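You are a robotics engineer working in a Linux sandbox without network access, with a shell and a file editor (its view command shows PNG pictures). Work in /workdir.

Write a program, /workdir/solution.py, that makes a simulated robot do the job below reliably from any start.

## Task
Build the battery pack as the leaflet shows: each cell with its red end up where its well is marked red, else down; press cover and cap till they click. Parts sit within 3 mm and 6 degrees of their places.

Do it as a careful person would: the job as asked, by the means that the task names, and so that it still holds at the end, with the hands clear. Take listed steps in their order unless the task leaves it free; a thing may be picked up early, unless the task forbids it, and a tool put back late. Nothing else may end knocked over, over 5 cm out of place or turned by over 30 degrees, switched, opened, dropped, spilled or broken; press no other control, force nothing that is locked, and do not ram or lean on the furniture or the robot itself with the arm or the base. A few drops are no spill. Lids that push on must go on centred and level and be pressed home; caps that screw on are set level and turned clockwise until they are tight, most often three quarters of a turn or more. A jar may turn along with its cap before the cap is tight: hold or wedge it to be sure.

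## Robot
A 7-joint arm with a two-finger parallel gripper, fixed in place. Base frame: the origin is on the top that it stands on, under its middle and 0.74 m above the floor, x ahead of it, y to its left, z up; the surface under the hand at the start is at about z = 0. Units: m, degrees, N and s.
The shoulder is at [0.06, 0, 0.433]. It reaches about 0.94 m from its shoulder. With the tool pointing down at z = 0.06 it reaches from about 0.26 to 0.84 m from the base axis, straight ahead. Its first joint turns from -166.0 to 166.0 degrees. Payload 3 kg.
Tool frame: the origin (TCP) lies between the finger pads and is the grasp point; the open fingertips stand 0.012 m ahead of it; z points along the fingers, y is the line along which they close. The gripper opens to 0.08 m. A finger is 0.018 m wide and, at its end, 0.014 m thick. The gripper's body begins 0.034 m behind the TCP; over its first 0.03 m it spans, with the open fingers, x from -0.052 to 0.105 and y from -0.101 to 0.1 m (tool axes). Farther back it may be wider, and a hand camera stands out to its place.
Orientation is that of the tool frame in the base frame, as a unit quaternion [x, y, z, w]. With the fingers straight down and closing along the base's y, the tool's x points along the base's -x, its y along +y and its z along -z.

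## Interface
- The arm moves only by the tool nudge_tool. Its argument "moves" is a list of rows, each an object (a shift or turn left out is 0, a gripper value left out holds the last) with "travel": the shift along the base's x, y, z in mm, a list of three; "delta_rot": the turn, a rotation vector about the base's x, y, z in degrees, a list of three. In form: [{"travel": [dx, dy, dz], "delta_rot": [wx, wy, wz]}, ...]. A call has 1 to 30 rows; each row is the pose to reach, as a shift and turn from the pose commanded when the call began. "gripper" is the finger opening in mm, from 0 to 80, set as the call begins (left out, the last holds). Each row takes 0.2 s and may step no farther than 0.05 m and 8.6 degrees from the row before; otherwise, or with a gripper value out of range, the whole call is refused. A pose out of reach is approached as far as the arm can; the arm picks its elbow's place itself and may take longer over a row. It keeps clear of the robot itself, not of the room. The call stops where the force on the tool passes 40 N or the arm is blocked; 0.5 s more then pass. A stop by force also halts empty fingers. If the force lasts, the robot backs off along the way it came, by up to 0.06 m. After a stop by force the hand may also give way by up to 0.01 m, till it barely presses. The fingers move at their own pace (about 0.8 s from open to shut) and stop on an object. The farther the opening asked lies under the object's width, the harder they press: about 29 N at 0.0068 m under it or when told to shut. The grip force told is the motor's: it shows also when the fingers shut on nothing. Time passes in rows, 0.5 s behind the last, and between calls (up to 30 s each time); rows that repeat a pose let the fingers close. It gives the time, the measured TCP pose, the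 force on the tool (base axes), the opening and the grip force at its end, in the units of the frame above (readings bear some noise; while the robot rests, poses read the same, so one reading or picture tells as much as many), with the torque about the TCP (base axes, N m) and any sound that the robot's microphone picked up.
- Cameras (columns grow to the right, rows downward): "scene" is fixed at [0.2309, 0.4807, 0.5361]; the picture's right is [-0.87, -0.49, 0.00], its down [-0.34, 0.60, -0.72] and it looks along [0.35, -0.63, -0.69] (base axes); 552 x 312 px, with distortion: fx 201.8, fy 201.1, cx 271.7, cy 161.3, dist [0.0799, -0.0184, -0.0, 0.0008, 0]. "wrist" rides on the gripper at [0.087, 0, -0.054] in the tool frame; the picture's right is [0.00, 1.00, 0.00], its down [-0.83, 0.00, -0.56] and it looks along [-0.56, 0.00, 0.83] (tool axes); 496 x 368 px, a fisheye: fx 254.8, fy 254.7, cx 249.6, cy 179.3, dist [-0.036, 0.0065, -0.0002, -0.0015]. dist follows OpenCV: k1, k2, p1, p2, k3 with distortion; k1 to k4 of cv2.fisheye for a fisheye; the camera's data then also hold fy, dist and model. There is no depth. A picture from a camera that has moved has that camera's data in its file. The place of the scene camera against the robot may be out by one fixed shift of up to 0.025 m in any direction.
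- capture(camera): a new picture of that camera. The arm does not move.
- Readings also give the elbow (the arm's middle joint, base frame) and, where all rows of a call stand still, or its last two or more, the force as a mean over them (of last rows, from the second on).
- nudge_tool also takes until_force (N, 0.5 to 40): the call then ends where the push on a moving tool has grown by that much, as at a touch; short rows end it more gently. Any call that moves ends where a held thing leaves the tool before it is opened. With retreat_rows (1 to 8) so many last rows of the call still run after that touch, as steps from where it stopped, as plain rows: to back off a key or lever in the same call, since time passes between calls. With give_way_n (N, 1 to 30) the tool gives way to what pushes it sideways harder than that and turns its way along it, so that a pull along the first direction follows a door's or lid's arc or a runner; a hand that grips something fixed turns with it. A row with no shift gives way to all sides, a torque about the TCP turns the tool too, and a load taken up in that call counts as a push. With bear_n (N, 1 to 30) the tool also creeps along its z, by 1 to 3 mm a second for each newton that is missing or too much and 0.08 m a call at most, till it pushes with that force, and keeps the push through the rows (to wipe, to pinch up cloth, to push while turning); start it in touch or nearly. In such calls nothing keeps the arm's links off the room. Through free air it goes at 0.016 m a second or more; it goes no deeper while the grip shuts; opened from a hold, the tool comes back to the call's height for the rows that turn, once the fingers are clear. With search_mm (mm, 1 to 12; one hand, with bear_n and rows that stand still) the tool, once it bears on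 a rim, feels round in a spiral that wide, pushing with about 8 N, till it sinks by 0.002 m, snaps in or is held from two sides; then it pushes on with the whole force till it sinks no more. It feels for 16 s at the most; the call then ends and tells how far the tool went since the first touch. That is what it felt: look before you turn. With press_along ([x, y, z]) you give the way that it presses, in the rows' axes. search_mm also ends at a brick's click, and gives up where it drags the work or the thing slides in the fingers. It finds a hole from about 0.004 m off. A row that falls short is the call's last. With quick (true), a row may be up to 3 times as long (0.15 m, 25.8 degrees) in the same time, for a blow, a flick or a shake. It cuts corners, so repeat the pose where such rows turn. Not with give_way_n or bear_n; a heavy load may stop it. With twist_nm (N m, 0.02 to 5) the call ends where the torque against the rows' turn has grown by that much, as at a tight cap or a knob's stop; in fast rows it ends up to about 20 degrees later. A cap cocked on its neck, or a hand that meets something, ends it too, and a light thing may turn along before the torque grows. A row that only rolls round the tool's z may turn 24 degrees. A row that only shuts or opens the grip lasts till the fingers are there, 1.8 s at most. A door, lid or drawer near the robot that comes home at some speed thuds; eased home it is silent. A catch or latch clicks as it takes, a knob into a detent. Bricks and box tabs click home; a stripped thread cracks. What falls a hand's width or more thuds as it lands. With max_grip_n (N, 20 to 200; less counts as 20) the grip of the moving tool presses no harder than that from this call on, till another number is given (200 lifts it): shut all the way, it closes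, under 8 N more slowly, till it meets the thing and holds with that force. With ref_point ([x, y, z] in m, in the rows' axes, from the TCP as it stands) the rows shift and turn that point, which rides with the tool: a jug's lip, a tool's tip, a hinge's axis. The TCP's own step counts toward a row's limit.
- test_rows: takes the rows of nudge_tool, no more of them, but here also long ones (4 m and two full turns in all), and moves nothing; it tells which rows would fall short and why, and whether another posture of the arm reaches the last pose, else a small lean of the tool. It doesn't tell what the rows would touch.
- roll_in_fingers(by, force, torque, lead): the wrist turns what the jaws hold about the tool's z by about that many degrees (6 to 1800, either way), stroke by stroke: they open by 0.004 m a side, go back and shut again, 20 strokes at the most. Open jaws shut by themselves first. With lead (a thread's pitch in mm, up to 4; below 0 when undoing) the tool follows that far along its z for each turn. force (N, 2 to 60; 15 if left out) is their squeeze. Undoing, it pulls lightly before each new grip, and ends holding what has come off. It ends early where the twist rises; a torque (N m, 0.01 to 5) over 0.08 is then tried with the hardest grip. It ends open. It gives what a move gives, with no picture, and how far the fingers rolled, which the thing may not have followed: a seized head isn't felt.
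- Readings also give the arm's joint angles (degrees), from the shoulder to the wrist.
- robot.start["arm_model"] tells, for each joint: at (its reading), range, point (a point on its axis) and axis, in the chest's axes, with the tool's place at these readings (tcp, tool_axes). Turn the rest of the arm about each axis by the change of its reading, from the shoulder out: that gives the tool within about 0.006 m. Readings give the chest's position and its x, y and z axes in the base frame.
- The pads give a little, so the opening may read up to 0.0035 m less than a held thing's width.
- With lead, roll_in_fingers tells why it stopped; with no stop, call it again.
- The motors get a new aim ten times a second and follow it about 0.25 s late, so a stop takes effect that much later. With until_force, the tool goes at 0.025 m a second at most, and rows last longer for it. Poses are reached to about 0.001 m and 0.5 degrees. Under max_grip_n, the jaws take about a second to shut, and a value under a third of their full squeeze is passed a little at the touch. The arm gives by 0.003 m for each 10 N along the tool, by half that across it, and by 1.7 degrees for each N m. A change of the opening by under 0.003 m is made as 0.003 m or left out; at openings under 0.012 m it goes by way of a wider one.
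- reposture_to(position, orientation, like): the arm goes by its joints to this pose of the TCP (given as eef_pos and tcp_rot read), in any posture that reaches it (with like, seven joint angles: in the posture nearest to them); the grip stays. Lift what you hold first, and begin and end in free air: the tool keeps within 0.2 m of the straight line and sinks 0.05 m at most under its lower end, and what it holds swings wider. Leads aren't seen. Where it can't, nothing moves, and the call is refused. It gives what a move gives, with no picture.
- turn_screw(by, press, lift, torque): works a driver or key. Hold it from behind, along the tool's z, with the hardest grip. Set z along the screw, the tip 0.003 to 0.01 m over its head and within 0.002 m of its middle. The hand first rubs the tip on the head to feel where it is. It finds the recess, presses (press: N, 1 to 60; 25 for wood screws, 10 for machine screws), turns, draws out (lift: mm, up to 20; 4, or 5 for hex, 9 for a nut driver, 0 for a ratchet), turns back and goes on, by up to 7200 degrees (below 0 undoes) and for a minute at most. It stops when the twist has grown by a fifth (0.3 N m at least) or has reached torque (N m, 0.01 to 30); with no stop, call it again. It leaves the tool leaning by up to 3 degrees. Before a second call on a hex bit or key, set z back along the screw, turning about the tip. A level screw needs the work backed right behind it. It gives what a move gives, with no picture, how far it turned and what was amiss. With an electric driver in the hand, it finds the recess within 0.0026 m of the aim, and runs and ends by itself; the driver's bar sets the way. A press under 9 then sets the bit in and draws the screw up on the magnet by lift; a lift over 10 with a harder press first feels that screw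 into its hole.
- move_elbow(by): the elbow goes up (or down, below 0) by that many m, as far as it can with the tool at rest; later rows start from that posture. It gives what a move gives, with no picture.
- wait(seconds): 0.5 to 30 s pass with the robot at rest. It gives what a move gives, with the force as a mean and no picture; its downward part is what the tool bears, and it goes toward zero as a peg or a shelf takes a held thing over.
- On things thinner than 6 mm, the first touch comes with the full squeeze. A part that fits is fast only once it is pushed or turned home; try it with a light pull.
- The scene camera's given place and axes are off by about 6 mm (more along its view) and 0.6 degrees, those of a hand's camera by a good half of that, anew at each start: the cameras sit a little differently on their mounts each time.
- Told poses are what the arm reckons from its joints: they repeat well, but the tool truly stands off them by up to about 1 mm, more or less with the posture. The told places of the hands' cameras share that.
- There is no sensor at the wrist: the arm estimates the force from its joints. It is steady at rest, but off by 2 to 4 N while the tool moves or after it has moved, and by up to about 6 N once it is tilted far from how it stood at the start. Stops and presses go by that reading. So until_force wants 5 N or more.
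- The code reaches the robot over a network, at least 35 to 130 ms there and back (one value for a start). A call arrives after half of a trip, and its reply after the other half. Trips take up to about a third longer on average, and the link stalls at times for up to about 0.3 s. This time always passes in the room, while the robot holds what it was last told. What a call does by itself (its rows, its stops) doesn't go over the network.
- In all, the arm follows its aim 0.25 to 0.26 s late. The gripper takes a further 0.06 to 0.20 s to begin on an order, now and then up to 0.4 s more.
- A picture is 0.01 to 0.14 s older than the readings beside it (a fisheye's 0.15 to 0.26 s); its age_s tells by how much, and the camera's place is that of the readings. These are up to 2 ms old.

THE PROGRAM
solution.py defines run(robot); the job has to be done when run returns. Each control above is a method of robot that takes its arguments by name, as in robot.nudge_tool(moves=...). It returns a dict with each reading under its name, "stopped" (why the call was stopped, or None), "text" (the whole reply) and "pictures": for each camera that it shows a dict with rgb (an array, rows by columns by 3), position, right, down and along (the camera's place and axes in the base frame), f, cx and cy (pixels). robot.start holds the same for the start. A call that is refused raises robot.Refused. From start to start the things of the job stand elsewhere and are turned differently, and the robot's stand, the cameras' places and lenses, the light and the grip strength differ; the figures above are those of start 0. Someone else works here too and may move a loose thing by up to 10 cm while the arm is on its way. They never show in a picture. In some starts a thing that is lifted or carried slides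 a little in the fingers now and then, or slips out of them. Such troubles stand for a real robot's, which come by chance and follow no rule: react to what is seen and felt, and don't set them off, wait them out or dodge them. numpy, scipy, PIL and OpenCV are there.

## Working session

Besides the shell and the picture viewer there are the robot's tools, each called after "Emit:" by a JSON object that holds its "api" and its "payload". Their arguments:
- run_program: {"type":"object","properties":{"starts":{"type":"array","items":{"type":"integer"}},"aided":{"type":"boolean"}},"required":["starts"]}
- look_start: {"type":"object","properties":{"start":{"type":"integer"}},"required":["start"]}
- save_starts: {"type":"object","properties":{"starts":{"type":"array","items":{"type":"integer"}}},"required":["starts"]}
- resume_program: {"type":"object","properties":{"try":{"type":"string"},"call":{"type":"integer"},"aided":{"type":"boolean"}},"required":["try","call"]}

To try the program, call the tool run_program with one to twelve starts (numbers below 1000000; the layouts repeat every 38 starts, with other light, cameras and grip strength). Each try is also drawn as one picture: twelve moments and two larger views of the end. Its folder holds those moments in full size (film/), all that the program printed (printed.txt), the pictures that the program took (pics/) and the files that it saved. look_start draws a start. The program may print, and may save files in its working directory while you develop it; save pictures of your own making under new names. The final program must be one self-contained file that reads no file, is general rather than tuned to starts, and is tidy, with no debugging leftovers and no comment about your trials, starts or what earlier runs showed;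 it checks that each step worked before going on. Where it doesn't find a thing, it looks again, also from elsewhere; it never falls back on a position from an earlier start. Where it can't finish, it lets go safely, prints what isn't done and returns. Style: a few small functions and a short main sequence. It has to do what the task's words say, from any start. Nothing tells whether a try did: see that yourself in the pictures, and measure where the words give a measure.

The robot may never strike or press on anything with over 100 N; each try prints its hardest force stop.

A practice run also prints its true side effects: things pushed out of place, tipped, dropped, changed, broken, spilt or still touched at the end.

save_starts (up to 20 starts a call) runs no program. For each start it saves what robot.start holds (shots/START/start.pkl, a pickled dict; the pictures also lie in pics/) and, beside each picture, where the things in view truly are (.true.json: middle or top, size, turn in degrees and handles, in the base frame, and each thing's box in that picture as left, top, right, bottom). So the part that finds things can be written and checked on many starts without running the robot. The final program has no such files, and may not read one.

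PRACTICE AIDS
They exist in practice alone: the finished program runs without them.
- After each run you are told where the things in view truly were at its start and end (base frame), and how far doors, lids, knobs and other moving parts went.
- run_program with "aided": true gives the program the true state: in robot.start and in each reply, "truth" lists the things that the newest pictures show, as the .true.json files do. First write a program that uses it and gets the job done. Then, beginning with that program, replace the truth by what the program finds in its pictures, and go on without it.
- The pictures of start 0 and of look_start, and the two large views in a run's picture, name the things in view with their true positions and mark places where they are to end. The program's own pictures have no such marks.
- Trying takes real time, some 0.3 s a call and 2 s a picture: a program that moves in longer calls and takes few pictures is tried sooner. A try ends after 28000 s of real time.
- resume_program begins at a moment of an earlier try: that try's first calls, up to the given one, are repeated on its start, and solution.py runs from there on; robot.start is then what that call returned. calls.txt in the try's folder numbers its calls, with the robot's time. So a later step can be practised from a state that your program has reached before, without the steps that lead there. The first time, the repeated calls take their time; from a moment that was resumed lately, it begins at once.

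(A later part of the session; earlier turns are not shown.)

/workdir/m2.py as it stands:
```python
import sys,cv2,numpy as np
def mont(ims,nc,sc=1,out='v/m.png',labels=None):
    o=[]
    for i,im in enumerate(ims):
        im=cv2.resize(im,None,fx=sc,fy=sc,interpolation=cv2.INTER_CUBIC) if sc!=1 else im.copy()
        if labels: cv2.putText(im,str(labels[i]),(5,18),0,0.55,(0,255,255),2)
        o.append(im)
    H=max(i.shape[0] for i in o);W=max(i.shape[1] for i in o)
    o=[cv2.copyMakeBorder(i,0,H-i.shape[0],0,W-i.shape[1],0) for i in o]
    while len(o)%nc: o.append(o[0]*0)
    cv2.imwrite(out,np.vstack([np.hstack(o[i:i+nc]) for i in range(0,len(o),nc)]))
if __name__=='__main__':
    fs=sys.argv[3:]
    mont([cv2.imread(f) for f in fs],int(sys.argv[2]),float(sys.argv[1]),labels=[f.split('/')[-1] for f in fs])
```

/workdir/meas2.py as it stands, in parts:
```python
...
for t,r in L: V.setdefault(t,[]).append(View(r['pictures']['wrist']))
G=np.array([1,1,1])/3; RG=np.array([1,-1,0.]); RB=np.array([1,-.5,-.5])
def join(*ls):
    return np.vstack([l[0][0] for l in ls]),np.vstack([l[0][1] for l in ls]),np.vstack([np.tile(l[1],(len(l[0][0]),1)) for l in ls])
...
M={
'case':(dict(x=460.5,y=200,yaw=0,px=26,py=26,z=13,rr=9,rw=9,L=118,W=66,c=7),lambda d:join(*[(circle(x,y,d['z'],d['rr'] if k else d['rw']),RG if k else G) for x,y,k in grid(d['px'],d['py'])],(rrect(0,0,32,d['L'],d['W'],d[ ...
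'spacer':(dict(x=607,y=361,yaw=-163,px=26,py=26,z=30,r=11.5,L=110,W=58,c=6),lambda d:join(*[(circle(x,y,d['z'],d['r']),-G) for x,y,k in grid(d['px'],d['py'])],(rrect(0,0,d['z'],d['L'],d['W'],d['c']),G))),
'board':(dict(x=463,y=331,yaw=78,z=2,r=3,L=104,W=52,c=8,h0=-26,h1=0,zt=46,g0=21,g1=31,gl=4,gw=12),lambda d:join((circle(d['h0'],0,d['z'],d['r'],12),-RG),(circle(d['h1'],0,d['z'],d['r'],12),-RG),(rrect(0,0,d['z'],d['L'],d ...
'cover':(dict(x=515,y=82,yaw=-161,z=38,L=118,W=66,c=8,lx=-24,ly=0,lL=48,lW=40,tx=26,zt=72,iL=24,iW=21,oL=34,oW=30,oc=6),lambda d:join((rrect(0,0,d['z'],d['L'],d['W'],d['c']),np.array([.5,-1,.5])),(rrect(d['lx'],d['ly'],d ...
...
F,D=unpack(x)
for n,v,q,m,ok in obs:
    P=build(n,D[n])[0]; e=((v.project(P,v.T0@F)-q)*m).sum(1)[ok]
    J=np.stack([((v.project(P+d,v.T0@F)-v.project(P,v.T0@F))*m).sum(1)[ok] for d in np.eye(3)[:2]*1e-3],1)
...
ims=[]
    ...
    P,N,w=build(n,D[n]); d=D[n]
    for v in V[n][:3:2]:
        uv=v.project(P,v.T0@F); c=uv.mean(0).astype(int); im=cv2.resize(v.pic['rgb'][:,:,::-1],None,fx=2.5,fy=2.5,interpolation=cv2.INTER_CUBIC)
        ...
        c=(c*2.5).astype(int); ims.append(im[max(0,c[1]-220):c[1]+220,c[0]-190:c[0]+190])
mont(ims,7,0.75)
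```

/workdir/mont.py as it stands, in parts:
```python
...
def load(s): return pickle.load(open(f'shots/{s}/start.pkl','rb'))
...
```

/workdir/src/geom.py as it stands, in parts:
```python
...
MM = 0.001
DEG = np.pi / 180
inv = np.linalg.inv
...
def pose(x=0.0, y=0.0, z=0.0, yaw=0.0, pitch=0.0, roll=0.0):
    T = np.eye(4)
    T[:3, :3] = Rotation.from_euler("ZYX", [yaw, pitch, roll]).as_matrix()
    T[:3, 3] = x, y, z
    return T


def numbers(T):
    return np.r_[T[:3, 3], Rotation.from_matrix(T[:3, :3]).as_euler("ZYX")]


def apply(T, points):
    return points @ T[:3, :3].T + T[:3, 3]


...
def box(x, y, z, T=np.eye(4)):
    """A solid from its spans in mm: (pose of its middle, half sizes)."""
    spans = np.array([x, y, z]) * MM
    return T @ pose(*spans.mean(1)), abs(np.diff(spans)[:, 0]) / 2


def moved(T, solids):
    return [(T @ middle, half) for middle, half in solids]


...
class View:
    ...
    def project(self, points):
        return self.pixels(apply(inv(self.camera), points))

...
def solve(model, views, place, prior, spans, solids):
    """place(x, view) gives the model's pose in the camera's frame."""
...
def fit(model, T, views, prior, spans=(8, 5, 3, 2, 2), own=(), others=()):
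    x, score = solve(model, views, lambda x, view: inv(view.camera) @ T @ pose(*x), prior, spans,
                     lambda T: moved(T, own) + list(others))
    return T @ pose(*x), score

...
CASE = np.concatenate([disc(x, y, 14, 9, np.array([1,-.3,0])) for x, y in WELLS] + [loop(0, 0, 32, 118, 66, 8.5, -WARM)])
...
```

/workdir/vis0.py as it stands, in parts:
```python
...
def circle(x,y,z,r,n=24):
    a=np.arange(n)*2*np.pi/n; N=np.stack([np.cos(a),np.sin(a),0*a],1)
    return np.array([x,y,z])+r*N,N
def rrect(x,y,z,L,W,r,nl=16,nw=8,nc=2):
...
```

```bash
cd /workdir; grep -v "{'gripper': [1-9]" runs/006_start1/printed.txt | sed -e "s/{'stopped in row.*} \[/ [/; s/, 'stopped in row.*} \[/ [/; s/the force on the tool changed.*got/FORCE/; s/; the commanded pose is now the measured one//" | cut -c1-200 | head -105
```

```text
mount [-0.3, -0.2, -5.2, -0.8, 0.0, -0.1] case [460.6, 199.2, 1.1, 0.4, 0.0, 0.0] 0.9348659003831418
spacer [608.7, 360.7, 0.0, -162.2, 0.0, 0.0] 0.68 [609.9, 361.0, 0.0, -162.5, 0.0, 0.0] 0.45
   mv 31.1 {'until_force': 10} err [-0.4  0.3 -0.4] None {} [0.6, -1.3, -0.4] 0.076 0.0
   mv 32.5 {'gripper': 0} err [-0.5  0.2 -0.4] None {} [0.4, -1.0, -0.4] 0.0568 27.0
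 held [0.6, -0.3, -31.6, -179.9, 0.3, 0.1]
 err [-0.1  0.1 -0.2] 0.0568
   mv 39.4 {'until_force': 10} err [ 0.9  0.3 11.3] stopped in row 1: FORCE  [-0.3, -1.1, -0.8] 0.057 27.4
 left 9.3
spacer in [-0.9, 1.7, 0.0, -3.5, 0.0, -0.0] 0.30677290836653387 [-0.9, 0.4, 4.2, -3.4, 0.0, 0.0]
red [344.1, -6.4, 0.0, 38.0, 0.0, 0.0] 0.72 [344.4, -6.5, 0.0, 38.0, 0.0, 0.0] 0.49
   mv 50.6 {'until_force': 10} err [-1.3  0.2  0.1] None {} [-0.3, -0.2, -0.3] 0.0401 0.0
   mv 52.0 {'gripper': 0} err [-1.4  0.2  0.1] None {} [-0.3, 0.2, -0.3] 0.0215 27.5
 held [0.6, -0.8, -44.1, -0.2, 0.5, 0.2]
 err [-1.  -0.3  1.3] 0.0215
   mv 59.0 {'until_force': 10} err [-0.8 -0.3 31.6] stopped in row 1: FORCE  [0.5, 0.1, -2.6] 0.0217 26.7
 left 31.6
   mv 63.3 {'bear_n': 10, 'search_mm': 3} err [ -0.7  -1.1 -16.2] stopped in row 2: it sank and bears again, or is held from two sides {'the tool went since the first touch': [-0.0012, -0.0012, -0.014
 left 15.4
spacer in [-1.2, 0.3, 0.0, -0.1, 0.0, -0.0] 0.29
red [316.9, 371.4, 0.0, -133.0, 0.0, 0.0] 0.62 [316.1, 371.5, -0.0, -133.0, 0.0, 0.0] 0.53
   mv 74.1 {'until_force': 10} err [-0.4 -0.3 -0.1] None {} [0.5, 0.1, -0.4] 0.0395 0.1
   mv 75.5 {'gripper': 0} err [-0.3 -0.4 -0.1] None {} [0.6, 0.4, -0.4] 0.0215 26.9
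 held [0.0, -0.3, -43.9, 90.1, -0.3, 0.1]
 err [-0.2 -0.1 -0.2] 0.0215
   mv 83.5 {'until_force': 10} err [ 0.4 -0.2 29.8] stopped in row 1: FORCE  [0.8, 0.2, -1.3] 0.0215 26.9
 left 29.8
   mv 99.6 {'bear_n': 10, 'search_mm': 3} err [ 1.4  1.4 -7.4] stopped in row 2: it sank and bears again, or is held from two sides {'the tool went since the first touch': [0.0011, 0.001, -0.0063] [0.
 left 22.4
spacer in [-1.3, 0.0, 0.0, 0.6, 0.0, 0.0] 0.31
red [741.1, 107.3, 0.0, 110.0, 0.0, 0.0] 0.62 [740.9, 108.0, 0.0, 110.0, 0.0, 0.0] 0.53
   mv 110.6 {'until_force': 10} err [ 0.  -0.3 -0.1] None {} [0.2, 0.3, -0.4] 0.0395 0.1
   mv 112.0 {'gripper': 0} err [-0.1 -0.3 -0.1] None {} [-0.4, 0.4, -0.9] 0.0213 27.0
 held [0.2, -0.0, -43.9, 30.3, 0.1, 0.1]
 err [ 0.2 -0.8 -0.4] 0.0213
   mv 119.2 {'until_force': 10} err [ 0.2  0.6 23.3] stopped in row 1: FORCE  [-0.8, -0.6, -1.6] 0.0213 27.0
 left 23.3
spacer in [-1.6, 0.1, -0.0, 0.9, 0.0, 0.0] 0.34
red [685.6, 103.2, 0.0, 133.0, 0.0, 0.0] 0.64 [685.4, 104.0, 0.0, 133.0, 0.0, 0.0] 0.53
   mv 129.9 {'until_force': 10} err [ 0.2 -0.6  0.4] None {} [1.1, -0.5, -0.2] 0.0403 0.1
   mv 131.1 {'gripper': 0} err [ 0.1 -0.5  0.5] None {} [1.1, -0.2, 0.1] 0.0213 27.1
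 held [0.6, 0.4, -44.5, 59.6, -0.2, -0.0]
 err [ 0.7 -1.   0.6] 0.0213
   mv 138.6 {'until_force': 10} err [ 0.5 -1.  19.9] stopped in row 1: FORCE  [0.9, -0.9, -1.3] 0.0215 27.2
 left 19.9
spacer in [-1.8, -0.1, -0.0, -0.0, 0.0, -0.0] 0.31
white [273.8, 198.4, 5.0, -171.0, 0.0, 0.0] 0.6 [273.6, 198.6, 5.0, -171.0, 0.0, 0.0] 0.9
   mv 150.3 {'until_force': 10} err [-0.4  1.   0.7] None {} [-0.4, -0.8, -1.3] 0.0405 0.0
   mv 151.7 {'gripper': 0} err [-0.3  0.8  0.9] None {} [-0.4, -1.0, 0.1] 0.0213 27.2
 held [-0.8, 0.3, -44.9, 59.9, 0.0, 0.0]
 err [-0.3  0.2  0.5] 0.0213
   mv 158.6 {'until_force': 10} err [-0.7  0.5  0.9] None {} [-2.0, -0.7, 1.6] 0.0213 26.8
 left 13.9
spacer in [-2.5, -1.5, -0.0, 1.1, 0.0, -0.0] 0.45
white [335.9, 153.8, 5.0, -171.0, 0.0, 0.0] 0.5 [335.2, 153.7, 5.0, -171.0, 0.0, 0.0] 0.6
   mv 169.6 {'until_force': 10} err [-0.3  0.9  0.4] None {} [0.4, -0.5, -0.6] 0.0403 0.0
   mv 170.9 {'gripper': 0} err [-0.3  0.8  0.4] None {} [0.4, -0.4, -0.3] 0.0213 27.0
 held [-0.8, 0.4, -44.4, 60.0, -0.1, 0.1]
 err [-0.8  0.9  0.4] 0.0213
   mv 177.8 {'until_force': 10} err [ 0.8  0.6 18. ] stopped in row 1: FORCE  [0.3, 0.1, 1.0] 0.0213 26.7
 left 31.0
   mv 185.3 {'bear_n': 10, 'search_mm': 3} err [  1.2  -1.1 -13.3] stopped in row 2: it sank and bears again, or is held from two sides {'the tool went since the first touch': [0.0018, -0.0013, -0.013
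 left 17.7
spacer in [-3.5, -1.3, -0.0, -0.2, 0.0, -0.0] 0.51
white [591.4, 202.5, 5.0, -164.0, 0.0, 0.0] 0.5 [590.7, 203.3, 5.0, -164.0, 0.0, 0.0] 0.97
   mv 197.0 {'until_force': 10} err [-0.2 -0.3 -0.8] None {} [-0.5, -0.7, 0.1] 0.0403 0.0
   mv 198.4 {'gripper': 0} err [ 0.2 -0.1 -0.2] None {} [-0.3, -0.9, 0.3] 0.0215 26.4
 held [-0.0, 0.2, -43.8, 90.0, -0.0, 0.2]
 err [-0.  -0.1 -0.1] 0.0215
   mv 204.4 {'until_force': 10} err [ 0.6 -0.1 15.4] stopped in row 1: FORCE  [0.1, -1.7, 0.3] 0.0215 27.3
 left 28.4
   mv 215.4 {'bear_n': 10, 'search_mm': 3} err [  2.5   2.4 -17.9] stopped in row 2: it sank and bears again, or is held from two sides {'the tool went since the first touch': [0.0026, 0.0023, -0.0178
 left 10.5
spacer in [-0.6, -1.2, 0.0, 0.1, 0.0, 0.0] 0.8
white [576.6, 254.5, 5.0, -164.0, 0.0, 0.0] 0.9 [575.8, 255.1, 5.0, -164.0, 0.0, 0.0] 1.0
   mv 225.5 {'until_force': 10} err [-0.5  0.  -0.2] None {} [0.6, -1.9, 0.0] 0.0405 0.0
   mv 226.9 {'gripper': 0} err [-0.  -0.4  0. ] None {} [-0.1, -1.6, -0.7] 0.0215 27.0
 held [0.4, -0.3, -44.0, 90.2, 0.2, 0.0]
 err [-0.2 -0.5 -0.2] 0.0215
   mv 233.0 {'until_force': 10} err [-0.1  0.1 -0.2] None {} [-0.4, 0.3, 0.2] 0.0215 27.1
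 left 12.8
spacer in [-0.6, -2.2, 0.0, -0.1, 0.0, 0.0] 0.81
board [463.8, 330.0, 0.0, 78.5, 0.0, 0.0] 0.71 [463.3, 330.2, 0.0, 78.7, 0.0, 0.0] 0.54
   mv 243.4 {'until_force': 10} err [ 0.3 -0.2 -0.5] None {} [-0.3, -0.4, 0.0] 0.0365 0.0
   mv 244.8 {'gripper': 0} err [ 0.2 -0.2 -0.5] None {} [0.0, -0.1, 0.1] 0.0175 26.7
 held [-25.8, -0.1, -41.5, 0.2, -0.0, -0.3]
 err [ 0.4 -0.4  0.1] 0.0175
   mv 252.2 {'until_force': 8} err [ 0.2 -0.1  0.8] None {} [-1.7, 0.6, 3.1] 0.0175 27.3
 left -1.2
cover [516.8, 81.7, 0.0, -160.8, 0.0, 0.0] 0.75 [517.2, 82.1, 0.0, -160.7, 0.0, 0.0] 0.6
   mv 262.5 {'until_force': 10} err [ 0.5 -0.5 -0.1] None {} [-0.8, -0.8, -0.2] 0.0485 0.1
   mv 263.9 {'gripper': 0} err [ 0.5 -0.3 -0.1] None {} [-0.9, -0.7, 0.4] 0.0296 26.7
 held [25.9, 0.2, -67.8, 179.8, 0.2, 0.2]
 err [ 0.2 -0.2 -0.7] 0.0296
   mv 275.6 {'until_force': 10} err [ 0.1  0.1 12.7] stopped in row 2: FORCE  [0.1, -0.3, 0.7] 0.0296 27.0
 left 10.7
   mv 280.3 {'bear_n': 30, 'search_mm': 3} err [ -0.9  -1.3 -12.4] stopped in row 2: it sank and bears again, or is held from two sides {'the tool went since the first touch': [-0.0011, -0.0014, -0.01
 left -1.7
cap [227.2, 320.7, 0.0, 12.4, 0.0, 0.0] 0.79 [226.6, 320.1, 0.0, 13.9, 0.0, -0.0] 0.61
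   mv 290.6 {'until_force': 10} err [ 0.5 -0.2 -0.1] None {} [-0.3, -0.5, -0.1] 0.0545 0.0
   mv 292.3 {'gripper': 0} err [ 0.6 -0.3 -0.1] None {} [-0.3, -0.7, -0.2] 0.0367 26.8
 held [0.4, -0.4, -14.9, 179.9, -0.1, -0.1]
 err [ 0.2 -0.4 -0.5] 0.0367
   mv 299.4 {'until_force': 10} err [ 0.1 -0.1 12.7] stopped in row 1: FORCE  [-0.3, 0.0, 1.5] 0.0367 27.0
 left 10.7
   mv 305.2 {'bear_n': 30, 'search_mm': 3} err [ -1.4   0.6 -12.1] stopped in row 2: it sank and bears again, or is held from two sides {'the tool went since the first touch': [-0.0016, 0.0006, -0.012
```

View /workdir/runs/006_start1/film.png

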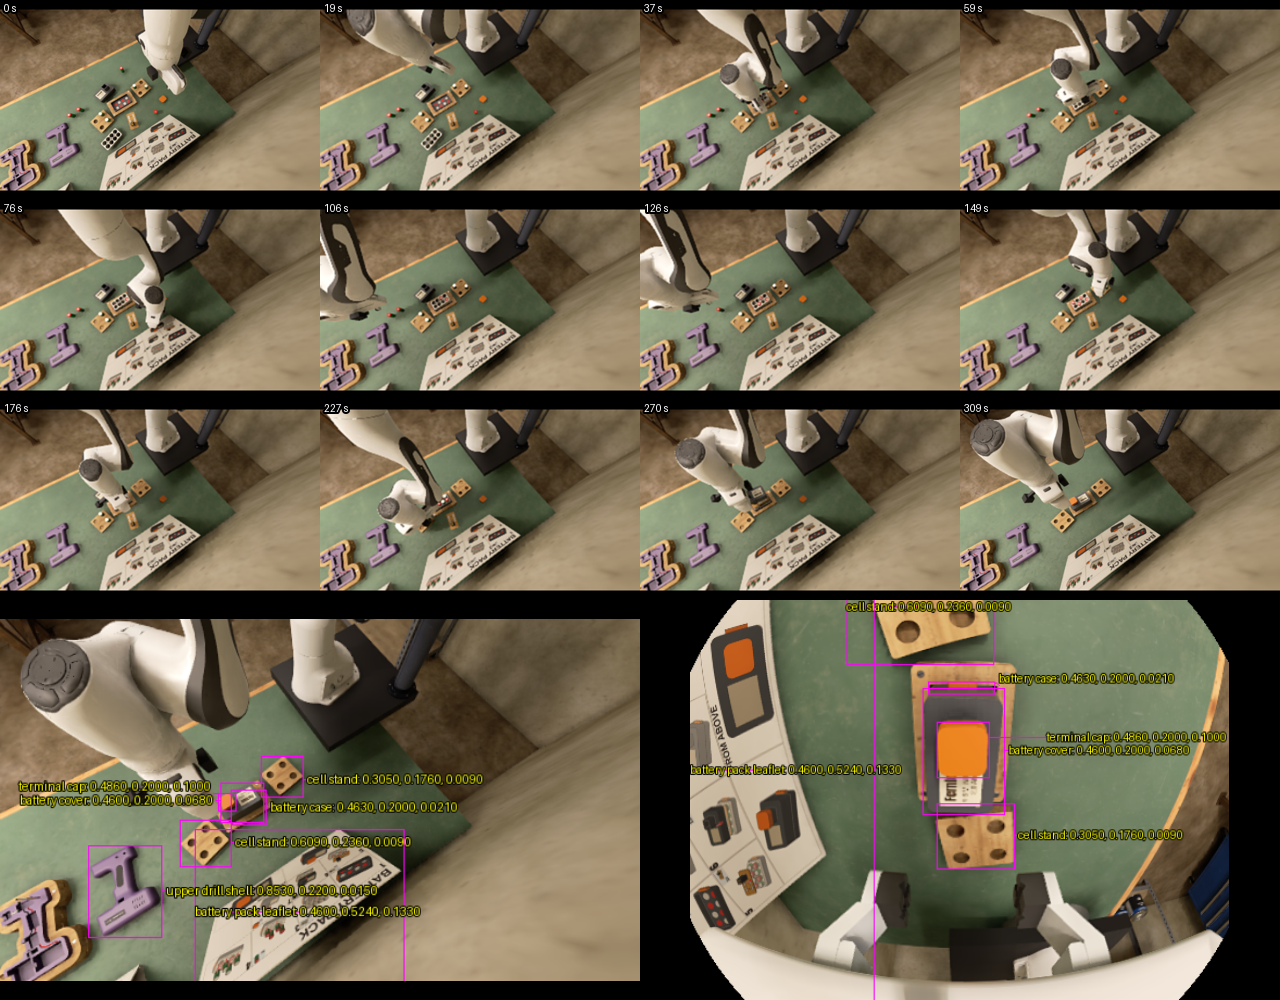

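```bash
cd /workdir; cat > dv.py <<'E'
import sys,pickle; sys.path.insert(0,'src')
from geom import *
from m2 import mont
DOWN = np.diag([-1.0, 1, -1, 1])
def fingers(opening):
    h=opening/MM/2
    return [box((-10,10),(s*(h-.5),s*(h+16)),(-40,12.5)) for s in (-1,1)]
def fmt(T): n=numbers(T); return np.r_[n[:3]/MM,n[3:]/DEG].round(2).tolist()
def views(run,mount=None):
    L=pickle.load(open(f'runs/{run}/log.pkl','rb')); out=[]
    for tag,pic,tool,w,m,truth,t in L:
        v=View(pic,m if mount is None else mount,moved(tool,fingers(w))); v.tag=tag; v.tool=tool; v.w=w; v.truth=truth; v.t=t; out.append(v)
    return out
def draw(v,items=(),sc=2,crop=None):
    im=cv2.resize(v.lens['rgb'][:,:,::-1],None,fx=sc,fy=sc,interpolation=cv2.INTER_CUBIC)
    for model,T in items:
        for u in v.project(apply(T,model[:,0])): cv2.circle(im,tuple(((u+.5)*sc-.5).round().astype(int)),1,(255,255,0),-1)
    if crop: im=im[int(crop[1]*sc):int(crop[3]*sc),int(crop[0]*sc):int(crop[2]*sc)]
    return im
E
cat > t1.py <<'E'
from dv import *
V=[v for v in views('006_start1') if v.tag=='calib']
case=pose(.4605,.2)
for spans in ((12,8,5,3,2,2),(12,8,5,3,2,2,2,2,2,2)):
    x,sc=solve(CASE,V,lambda x,v:inv(v.told@pose(*x[:6]))@case@pose(*x[6:]),[.01]*3+[.02]*3+[.02,.02,.002,.2],spans,lambda T:[])
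    print(fmt(pose(*x[:6])),fmt(case@pose(*x[6:])),sc)
for v in V:
    v.camera=v.told@pose(*x[:6]); T,s=fit(CASE,case@pose(*x[6:]),[v],[.02,.02,.02,.2,0,0],(3,2,2)); print(fmt(T),s, fmt(v.tool@DOWN), fmt(inv(v.tool)@v.told))
L=pickle.load(open('runs/005_start1/log.pkl','rb'))
V2=[View(r['pictures']['wrist'],np.eye(4),[]) for t,r in L if t=='case']
for VV in (V2,V2[:4],V2[4:],V2+V):
    x,sc=solve(CASE,VV,lambda x,v:inv(v.told@pose(*x[:6]))@case@pose(*x[6:]),[.01]*3+[.02]*3+[.02,.02,.002,.2],spans,lambda T:[])
    print(fmt(pose(*x[:6])),fmt(case@pose(*x[6:])),sc)
for v in V2+V:
    v.camera=v.told@pose(*x[:6]); T,s=fit(CASE,case@pose(*x[6:]),[v],[.02,.02,.02,.2,0,0],(3,2,2)); print(fmt(T),s)
E
python3 t1.py
```

```text
[-0.32, -0.23, -5.2, -0.85, 0.04, -0.06] [460.62, 199.15, 1.1, 0.44, 0.0, 0.0] 0.9348659003831418
[-0.32, -0.23, -5.21, -0.85, 0.04, -0.06] [460.62, 199.15, 1.1, 0.44, 0.0, 0.0] 0.9348659003831418
[460.62, 199.24, 1.21, 0.41, 0.0, -0.0] 0.9233716475095786 [460.5, 199.9, 160.1, -18.19, 0.08, -0.24] [87.04, -0.81, -53.98, 89.96, 0.12, -34.21]
[460.67, 199.19, 0.81, 0.48, 0.0, 0.0] 0.8735632183908046 [454.1, 180.8, 140.0, 71.68, 20.17, 0.22] [87.48, 0.21, -53.62, 89.98, -0.07, -34.24]
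[460.5, 199.18, 0.88, 0.42, 0.0, 0.0] 0.9616858237547893 [432.0, 209.6, 109.8, 161.7, 0.08, -0.24] [86.12, 1.01, -54.09, 89.99, -0.09, -34.15]
[460.61, 199.03, 1.35, 0.49, 0.0, 0.0] 0.9923371647509579 [470.0, 228.7, 89.3, 71.77, 0.19, 0.13] [87.36, 0.47, -53.92, 90.05, 0.01, -34.28]
[-0.23, -1.21, -4.26, -0.33, -0.01, -0.16] [460.69, 199.06, -0.01, -0.05, 0.0, 0.0] 0.9152291769344505
[-0.21, -1.53, -4.26, -0.43, -0.05, -0.16] [460.48, 198.84, -0.09, 0.0, 0.0, 0.0] 0.9512690355329949
[-0.41, -1.27, -4.22, 0.09, -0.06, -0.2] [460.63, 199.15, -0.15, -0.42, 0.0, 0.0] 0.907088122605364
[-0.38, -0.85, -4.8, -0.46, 0.05, -0.15] [460.66, 199.02, 0.59, 0.11, 0.0, 0.0] 0.9118125610152945
[460.68, 198.89, 0.77, 0.06, 0.0, 0.0] 0.9693486590038314
[460.82, 199.06, 0.17, 0.04, 0.0, 0.0] 0.9157088122605364
[460.81, 198.87, 0.64, 0.07, 0.0, -0.0] 1.0
[460.49, 199.06, 0.78, 0.12, 0.0, 0.0] 0.9693486590038314
[460.59, 199.08, 0.29, 0.21, 0.0, -0.0] 0.8467432950191571
[460.85, 198.88, 0.15, 0.1, 0.0, 0.0] 0.8582375478927203
[460.64, 199.12, 0.57, 0.12, 0.0, -0.0] 0.9846743295019157
[460.71, 199.43, 0.58, 0.08, 0.0, -0.0] 0.9846743295019157
[460.7, 199.49, 0.84, 0.07, 0.0, -0.0] 0.9233716475095786
[460.83, 198.98, 0.39, 0.09, 0.0, 0.0] 0.8773946360153256
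[460.45, 198.99, 0.31, 0.1, 0.0, 0.0] 0.9578544061302682
[460.44, 199.0, 0.69, 0.13, 0.0, 0.0] 0.9846743295019157
```

```bash
cd /workdir; cat > t2.py <<'E'
from dv import *
for v in views('006_start1')[:32]:
    print(v.tag, fmt(inv(v.tool)@v.told), v.lens['age_s'])
for s in range(0,38,5):
    d=pickle.load(open(f'shots/{s}/start.pkl','rb')); T=pose(*d['eef_pos']); T[:3,:3]=Rotation.from_quat(d['tcp_rot']).as_matrix()
    print(s,fmt(inv(T)@View(d['pictures']['wrist'],np.eye(4),[]).told))
E
python3 t2.py; head -20 runs/006_start1/calls.txt | cut -c1-150
```

```text
calib [87.04, -0.81, -53.98, 89.96, 0.12, -34.21] 0.199
calib [87.48, 0.21, -53.62, 89.98, -0.07, -34.24] 0.194
calib [86.12, 1.01, -54.09, 89.99, -0.09, -34.15] 0.17
calib [87.36, 0.47, -53.92, 90.05, 0.01, -34.28] 0.18
survey [87.57, -0.11, -54.01, 90.01, 0.04, -34.29] 0.186
survey [87.18, -0.33, -53.99, 89.93, -0.05, -34.22] 0.192
survey [87.68, -0.27, -53.9, 90.01, -0.03, -34.35] 0.2
survey [87.73, -0.22, -53.84, 89.98, 0.02, -34.29] 0.193
spacer far [87.5, -0.51, -54.25, 89.92, 0.06, -34.32] 0.176
spacer near [87.05, -0.5, -54.26, 89.99, -0.01, -34.2] 0.179
spacer gripped [87.26, -0.54, -54.18, 90.0, 0.0, -34.26] 0.187
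spacer hover [87.23, -0.54, -53.88, 90.06, 0.02, -34.34] 0.2
spacer down [87.36, -0.54, -54.26, 90.05, 0.06, -34.28] 0.181
spacer after [87.12, -0.63, -54.05, 89.97, 0.02, -34.24] 0.189
red far [87.28, 0.28, -54.13, 89.99, -0.01, -34.23] 0.194
red near [87.56, -0.39, -54.23, 89.99, -0.03, -34.24] 0.173
red gripped [87.14, -0.34, -54.03, 89.98, 0.03, -34.24] 0.171
red hover [87.23, 0.58, -54.29, 89.99, -0.06, -34.25] 0.182
red down [87.46, 0.67, -54.18, 90.03, -0.09, -34.27] 0.172
red after [87.36, 0.44, -53.88, 89.99, -0.08, -34.27] 0.183
red far [86.79, 0.86, -54.0, 90.02, -0.07, -34.21] 0.178
red near [86.86, 1.07, -54.0, 90.02, -0.08, -34.19] 0.18
red gripped [86.73, 0.78, -54.1, 90.01, -0.06, -34.17] 0.198
red hover [87.27, 0.56, -53.97, 89.96, -0.01, -34.38] 0.181
red down [87.52, 0.48, -53.82, 90.05, -0.03, -34.32] 0.183
red after [87.42, 0.59, -54.22, 90.08, -0.03, -34.32] 0.181
red far [87.54, 0.67, -53.85, 90.02, -0.05, -34.35] 0.189
red near [87.49, 0.38, -54.15, 89.99, -0.07, -34.34] 0.172
red gripped [87.7, 0.21, -54.05, 89.99, -0.04, -34.36] 0.187
red hover [87.33, 0.41, -54.02, 90.02, -0.02, -34.3] 0.174
red down [87.53, 0.31, -54.02, 90.0, 0.01, -34.3] 0.178
red after [87.22, 0.71, -53.92, 90.04, 0.01, -34.31] 0.199
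0 [86.79, 0.67, -53.67, 90.12, 0.01, -34.16]
5 [86.8, 0.93, -54.0, 90.04, -0.11, -34.27]
10 [87.49, -0.38, -54.58, 89.93, 0.04, -34.21]
15 [87.0, -1.0, -54.0, 90.0, 0.04, -34.15]
20 [87.1, -0.4, -54.1, 90.02, 0.03, -34.22]
25 [87.8, -0.28, -54.0, 89.94, -0.05, -34.36]
30 [85.99, -0.2, -54.17, 89.92, -0.01, -34.17]
35 [86.29, -1.02, -54.28, 90.05, 0.06, -34.32]
1 2.4 s nudge_tool
2 2.4 s capture
3 5.8 s nudge_tool
4 5.9 s capture
5 9.3 s nudge_tool
6 9.4 s capture
7 12.4 s nudge_tool
8 13.6 s nudge_tool
9 13.7 s capture
10 15.3 s nudge_tool
11 17.3 s nudge_tool
12 17.4 s capture
13 19.2 s nudge_tool
14 19.2 s capture
15 21.6 s nudge_tool
16 21.7 s capture
17 23.5 s nudge_tool
18 23.6 s capture
19 24.9 s nudge_tool
20 26.4 s nudge_tool
```

```bash
cd /workdir; cat > t2.py <<'E'
from dv import *
for v in views('006_start1')[:84:3]:
    print(v.tag, ((v.told[:3,3]-apply(v.tool,np.array([.087,0,-.054])))/MM).round(2), np.round(fmt(v.tool@DOWN)[:4]))
E
python3 t2.py
```

```text
calib [-0.29 -0.75 -0.02] [460. 200. 160. -18.]
calib [-0.56 -0.19 -0.08] [470. 229.  89.  72.]
survey [-0.62 -0.39  0.14] [631. 100. 269.  10.]
spacer near [ 0.11 -0.49  0.26] [608. 360.  56.  18.]
spacer down [-0.36 -0.54  0.26] [461. 199.  56.   0.]
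red near [-0.2  -0.65  0.22] [343.  -7.  69.  38.]
red down [-0.69 -0.43  0.19] [420. 214.  75.  87.]
red near [-0.84 -0.69 -0.01] [317. 371.  69. 137.]
red down [-0.49 -0.53 -0.17] [448. 188.  81.  90.]
red near [-0.45 -0.42  0.15] [741. 107.  69.  80.]
red down [-0.31 -0.53  0.02] [472. 213.  82.  91.]
red near [-0.59 -0.21  0.13] [685. 103.  70.  73.]
red down [-0.28 -0.3   0.17] [499. 186.  80.  91.]
white near [-0.54 -0.06  0.2 ] [274. 199.  74. 129.]
white down [-1.02 -0.86  0.25] [ 418.  186.   74. -180.]
white near [-0.87 -0.36  0.08] [335. 154.  75. 129.]
white down [-0.72 -0.74 -0.01] [ 446.  210.   77. -179.]
white near [-0.91 -0.42  0.44] [592. 203.  73. 106.]
white down [-0.49 -0.55 -0.05] [473. 187.  69.  90.]
white near [-0.51 -0.13  0.23] [577. 255.  74. 106.]
white down [-0.44 -0.2  -0.1 ] [499. 211.  72.  90.]
board near [-0.57 -0.48  0.04] [469. 355.  67.  79.]
board down [-0.09 -0.5   0.18] [486. 197.  98.   0.]
cover near [-0.12 -0.48 -0.29] [492.  73.  93.  19.]
cover down [-1.07 -0.59  0.08] [486. 198.  99. 179.]
cap near [-0.86 -0.57  0.13] [ 227.  321.   40. -167.]
cap down [-0.8  -0.57  0.17] [ 486.  200.  107. -179.]
```

```bash
cd /workdir; cat > t3.py <<'E'
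from dv import *
V=views('006_start1')
def g(t,k=0): return [v for v in V if v.tag==t][k]
sel=[g('spacer hover'),g('red gripped',1),g('red hover',1),g('white hover',2),g('white after',3),g('board hover'),g('board after'),g('cover hover'),g('cap hover'),g('cap near'),g('cap down'),g('spacer near')]
mont([draw(v,[],1.6,(100,10,400,340)) for v in sel],4,labels=[v.tag for v in sel])
E
python3 t3.py
```

```text
(no output)
```

View /workdir/v/m.png

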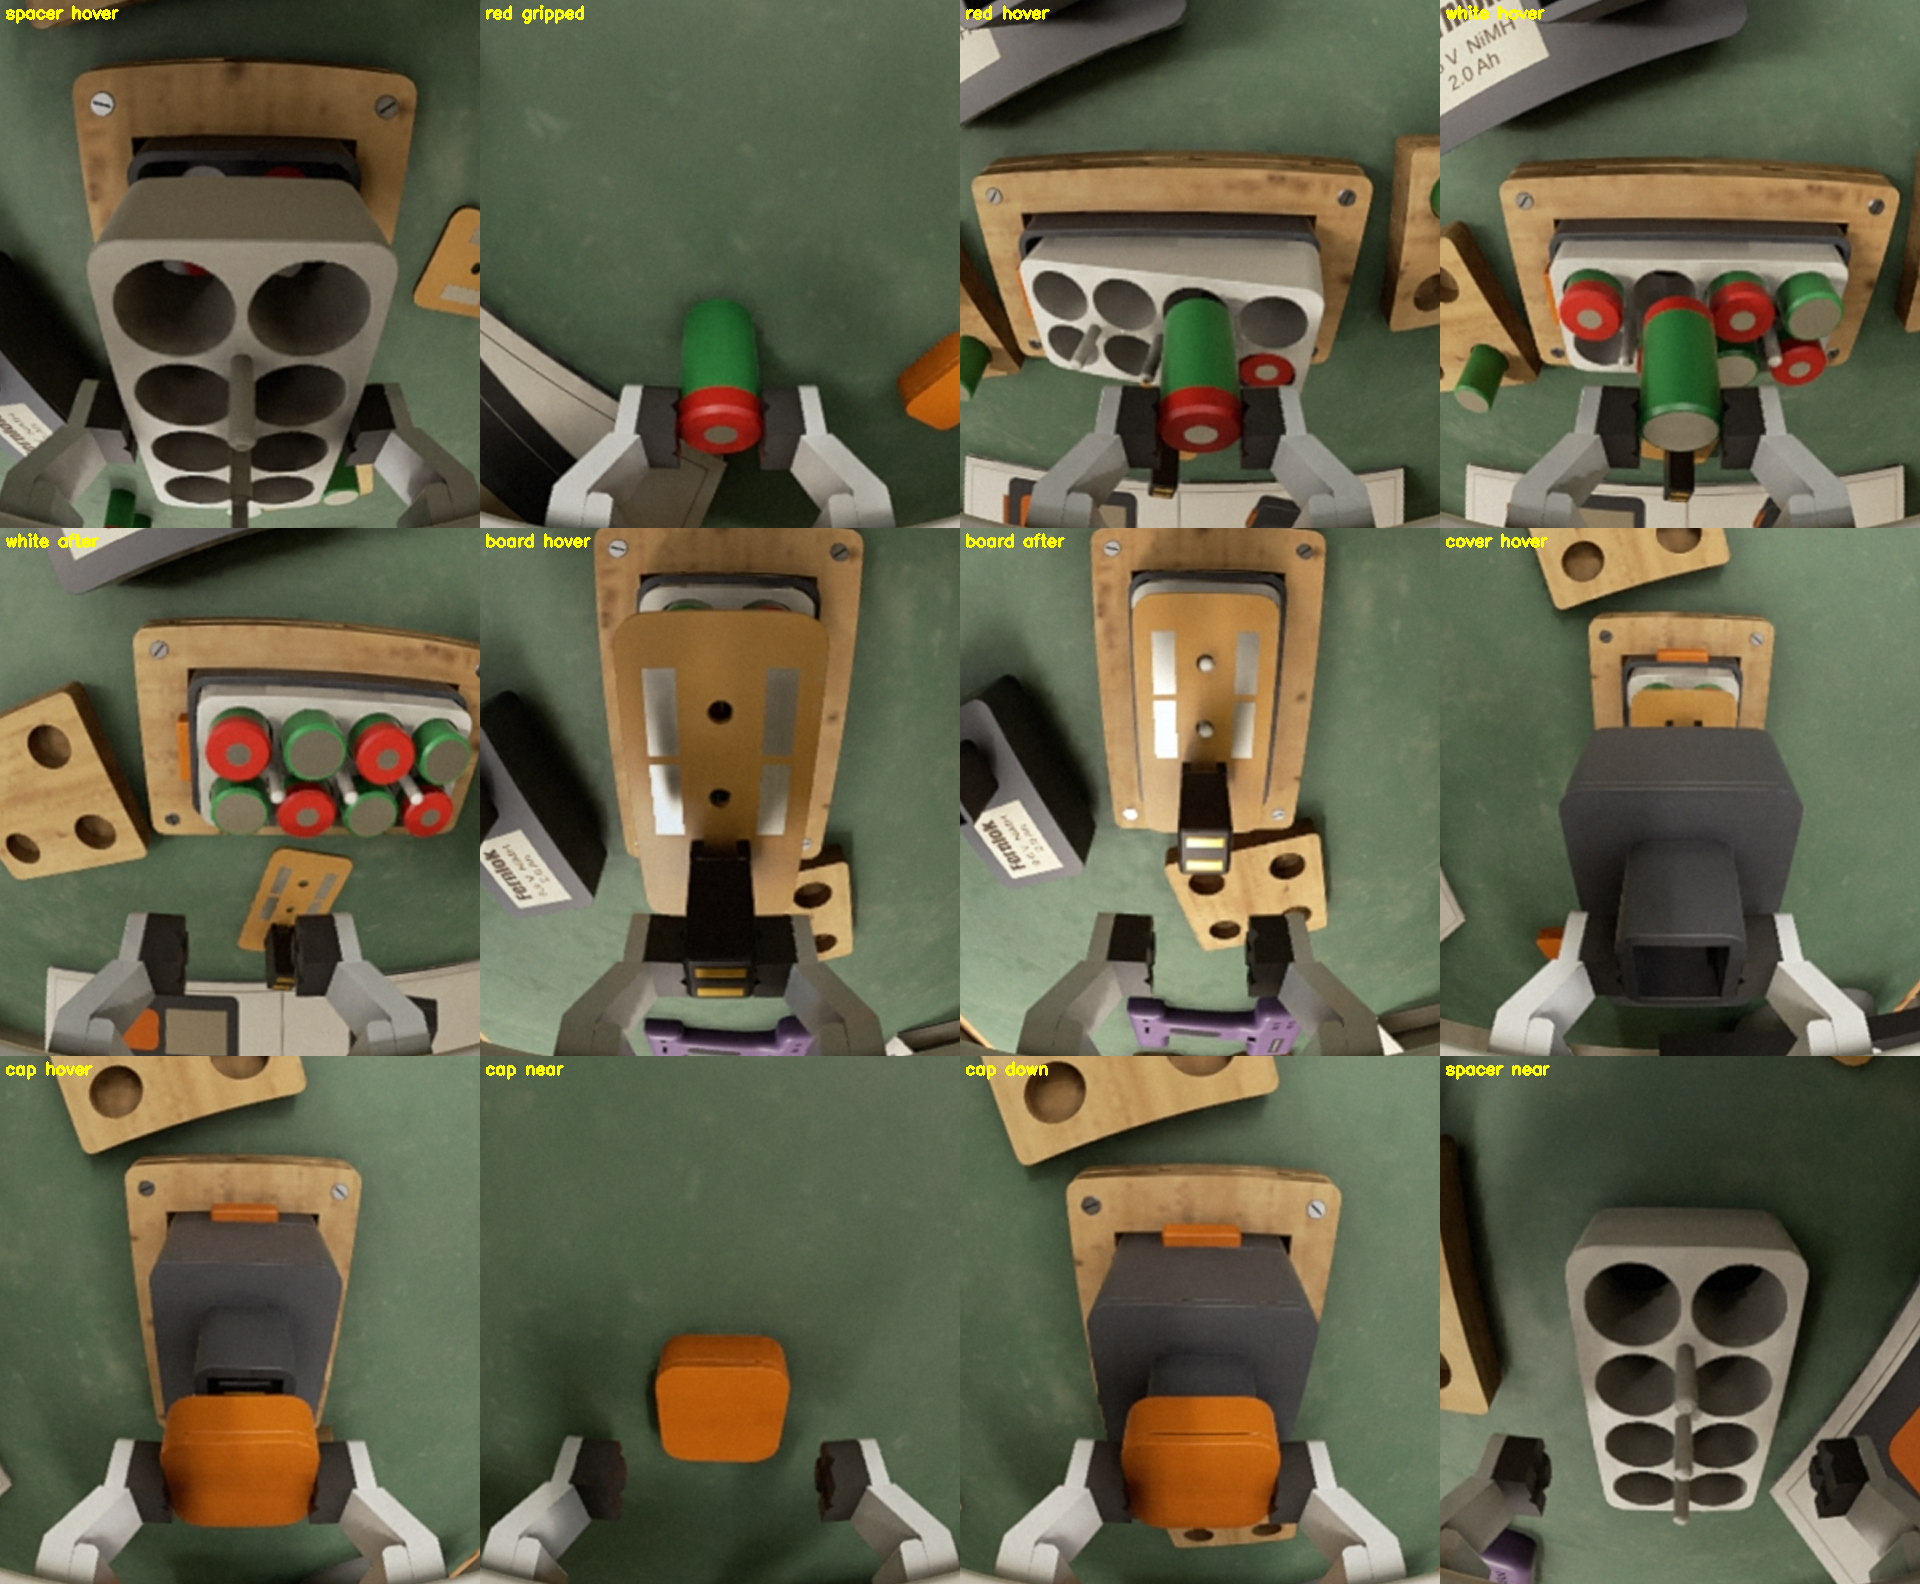

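```bash
cd /workdir; python3 - <<'E'
s=open('meas2.py').read()
s=s.replace("G=np.array([1,1,1])/3","""def sel(l,f): 
    m=f(l[0],l[1]); return l[0][m],l[1][m]
G=np.array([1,1,1])/3""")
s=s.replace("L=118,W=66,c=7),lambda d:join(","L=118,W=66,c=8.5,iL=112,iW=60,ic=6,lz=28,lx=64,lw=28,nz=22,nL=160,nW=104,nx=2,ny=0),lambda d:join((rrect(0,0,32.7,d['iL'],d['iW'],d['ic']),-G),(sel(rrect(d['lx']-2.5,0,d['lz'],5,d['lw'],0,3,10,0),lambda P,N:N[:,0]>-.5),RG),(rrect(d['nx'],d['ny'],d['nz'],d['nL'],d['nW'],6),np.array([1,0,0.])),").replace("rrect(0,0,32,","rrect(0,0,32.7,")
s=s.replace("gl=4,gw=12),lambda d:join(","gl=4,gw=12,pL=20,pW=18,sy=14,sw=8,s0=-24,s1=1,sl=22),lambda d:join(*[(rrect(d[k],s*d['sy'],d['z'],d['sl'],d['sw'],0,6,3,0),np.array([-.5,0,1])) for k in('s0','s1') for s in(-1,1)],")
s=s.replace("px=26,py=26,z=30,r=11.5,L=110,W=58,c=6),lambda d:join(","px=26,py=26,z=30,r=11.5,L=110,W=58,c=6),lambda d:join(")
s=s.replace("mont(ims,7,0.75)","mont(ims[:2]+ims[4:6],4,1)").replace("V[n][:3:2]","V[n][1:6:4] if n=='case' else V[n][:2]").replace("for n,v,q,m,ok in obs:\n    P=build","for n,v,q,m,ok in []:\n    P=build")
open('meas3.py','w').write(s)
E
python3 meas3.py | tail -7 | grep -E "case|board"; cat > t4.py <<'E'
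from dv import *
V=views('006_start1')
def g(t,k=0): return [v for v in V if v.tag==t][k]
a=cv2.imread('v/m.png')
b=[draw(g('red gripped',1),[],5,(205,180,295,310)),draw(g('white hover',2),[],5,(205,180,295,310)),draw(g('board hover'),[],5,(205,180,295,310)),draw(g('white after',3),[],5,(205,90,295,220))]
mont(b,4,1,'v/m1.png'); b=cv2.imread('v/m1.png'); mont([a,b],1)
E
python3 t4.py
```

```text
case {'x': 460.69, 'y': 199.08, 'yaw': -0.12, 'px': 26.02, 'py': 26.01, 'z': 15.4, 'rr': 8.99, 'rw': 9.05, 'L': 118.15, 'W': 65.93, 'c': 8.51, 'iL': 111.79, 'iW': 59.56, 'ic': 5.54, 'lz': 31.99, 'lx': 64.06, 'lw': 28.24, 'nz': 21.02, 'nL': 163.51, 'nW': 103.31, 'nx': 0.17, 'ny': 0.07}
board {'x': 463.51, 'y': 330.38, 'yaw': 77.69, 'z': 4.18, 'r': 2.66, 'L': 104.33, 'W': 52.46, 'c': 8.73, 'h0': -26.01, 'h1': -0.09, 'zt': 47.79, 'g0': 20.77, 'g1': 30.8, 'gl': 4.34, 'gw': 12.19, 'pL': 20.0, 'pW': 18.0, 'sy': 15.06, 'sw': 8.32, 's0': -26.1, 's1': 1.05, 'sl': 24.31}
```

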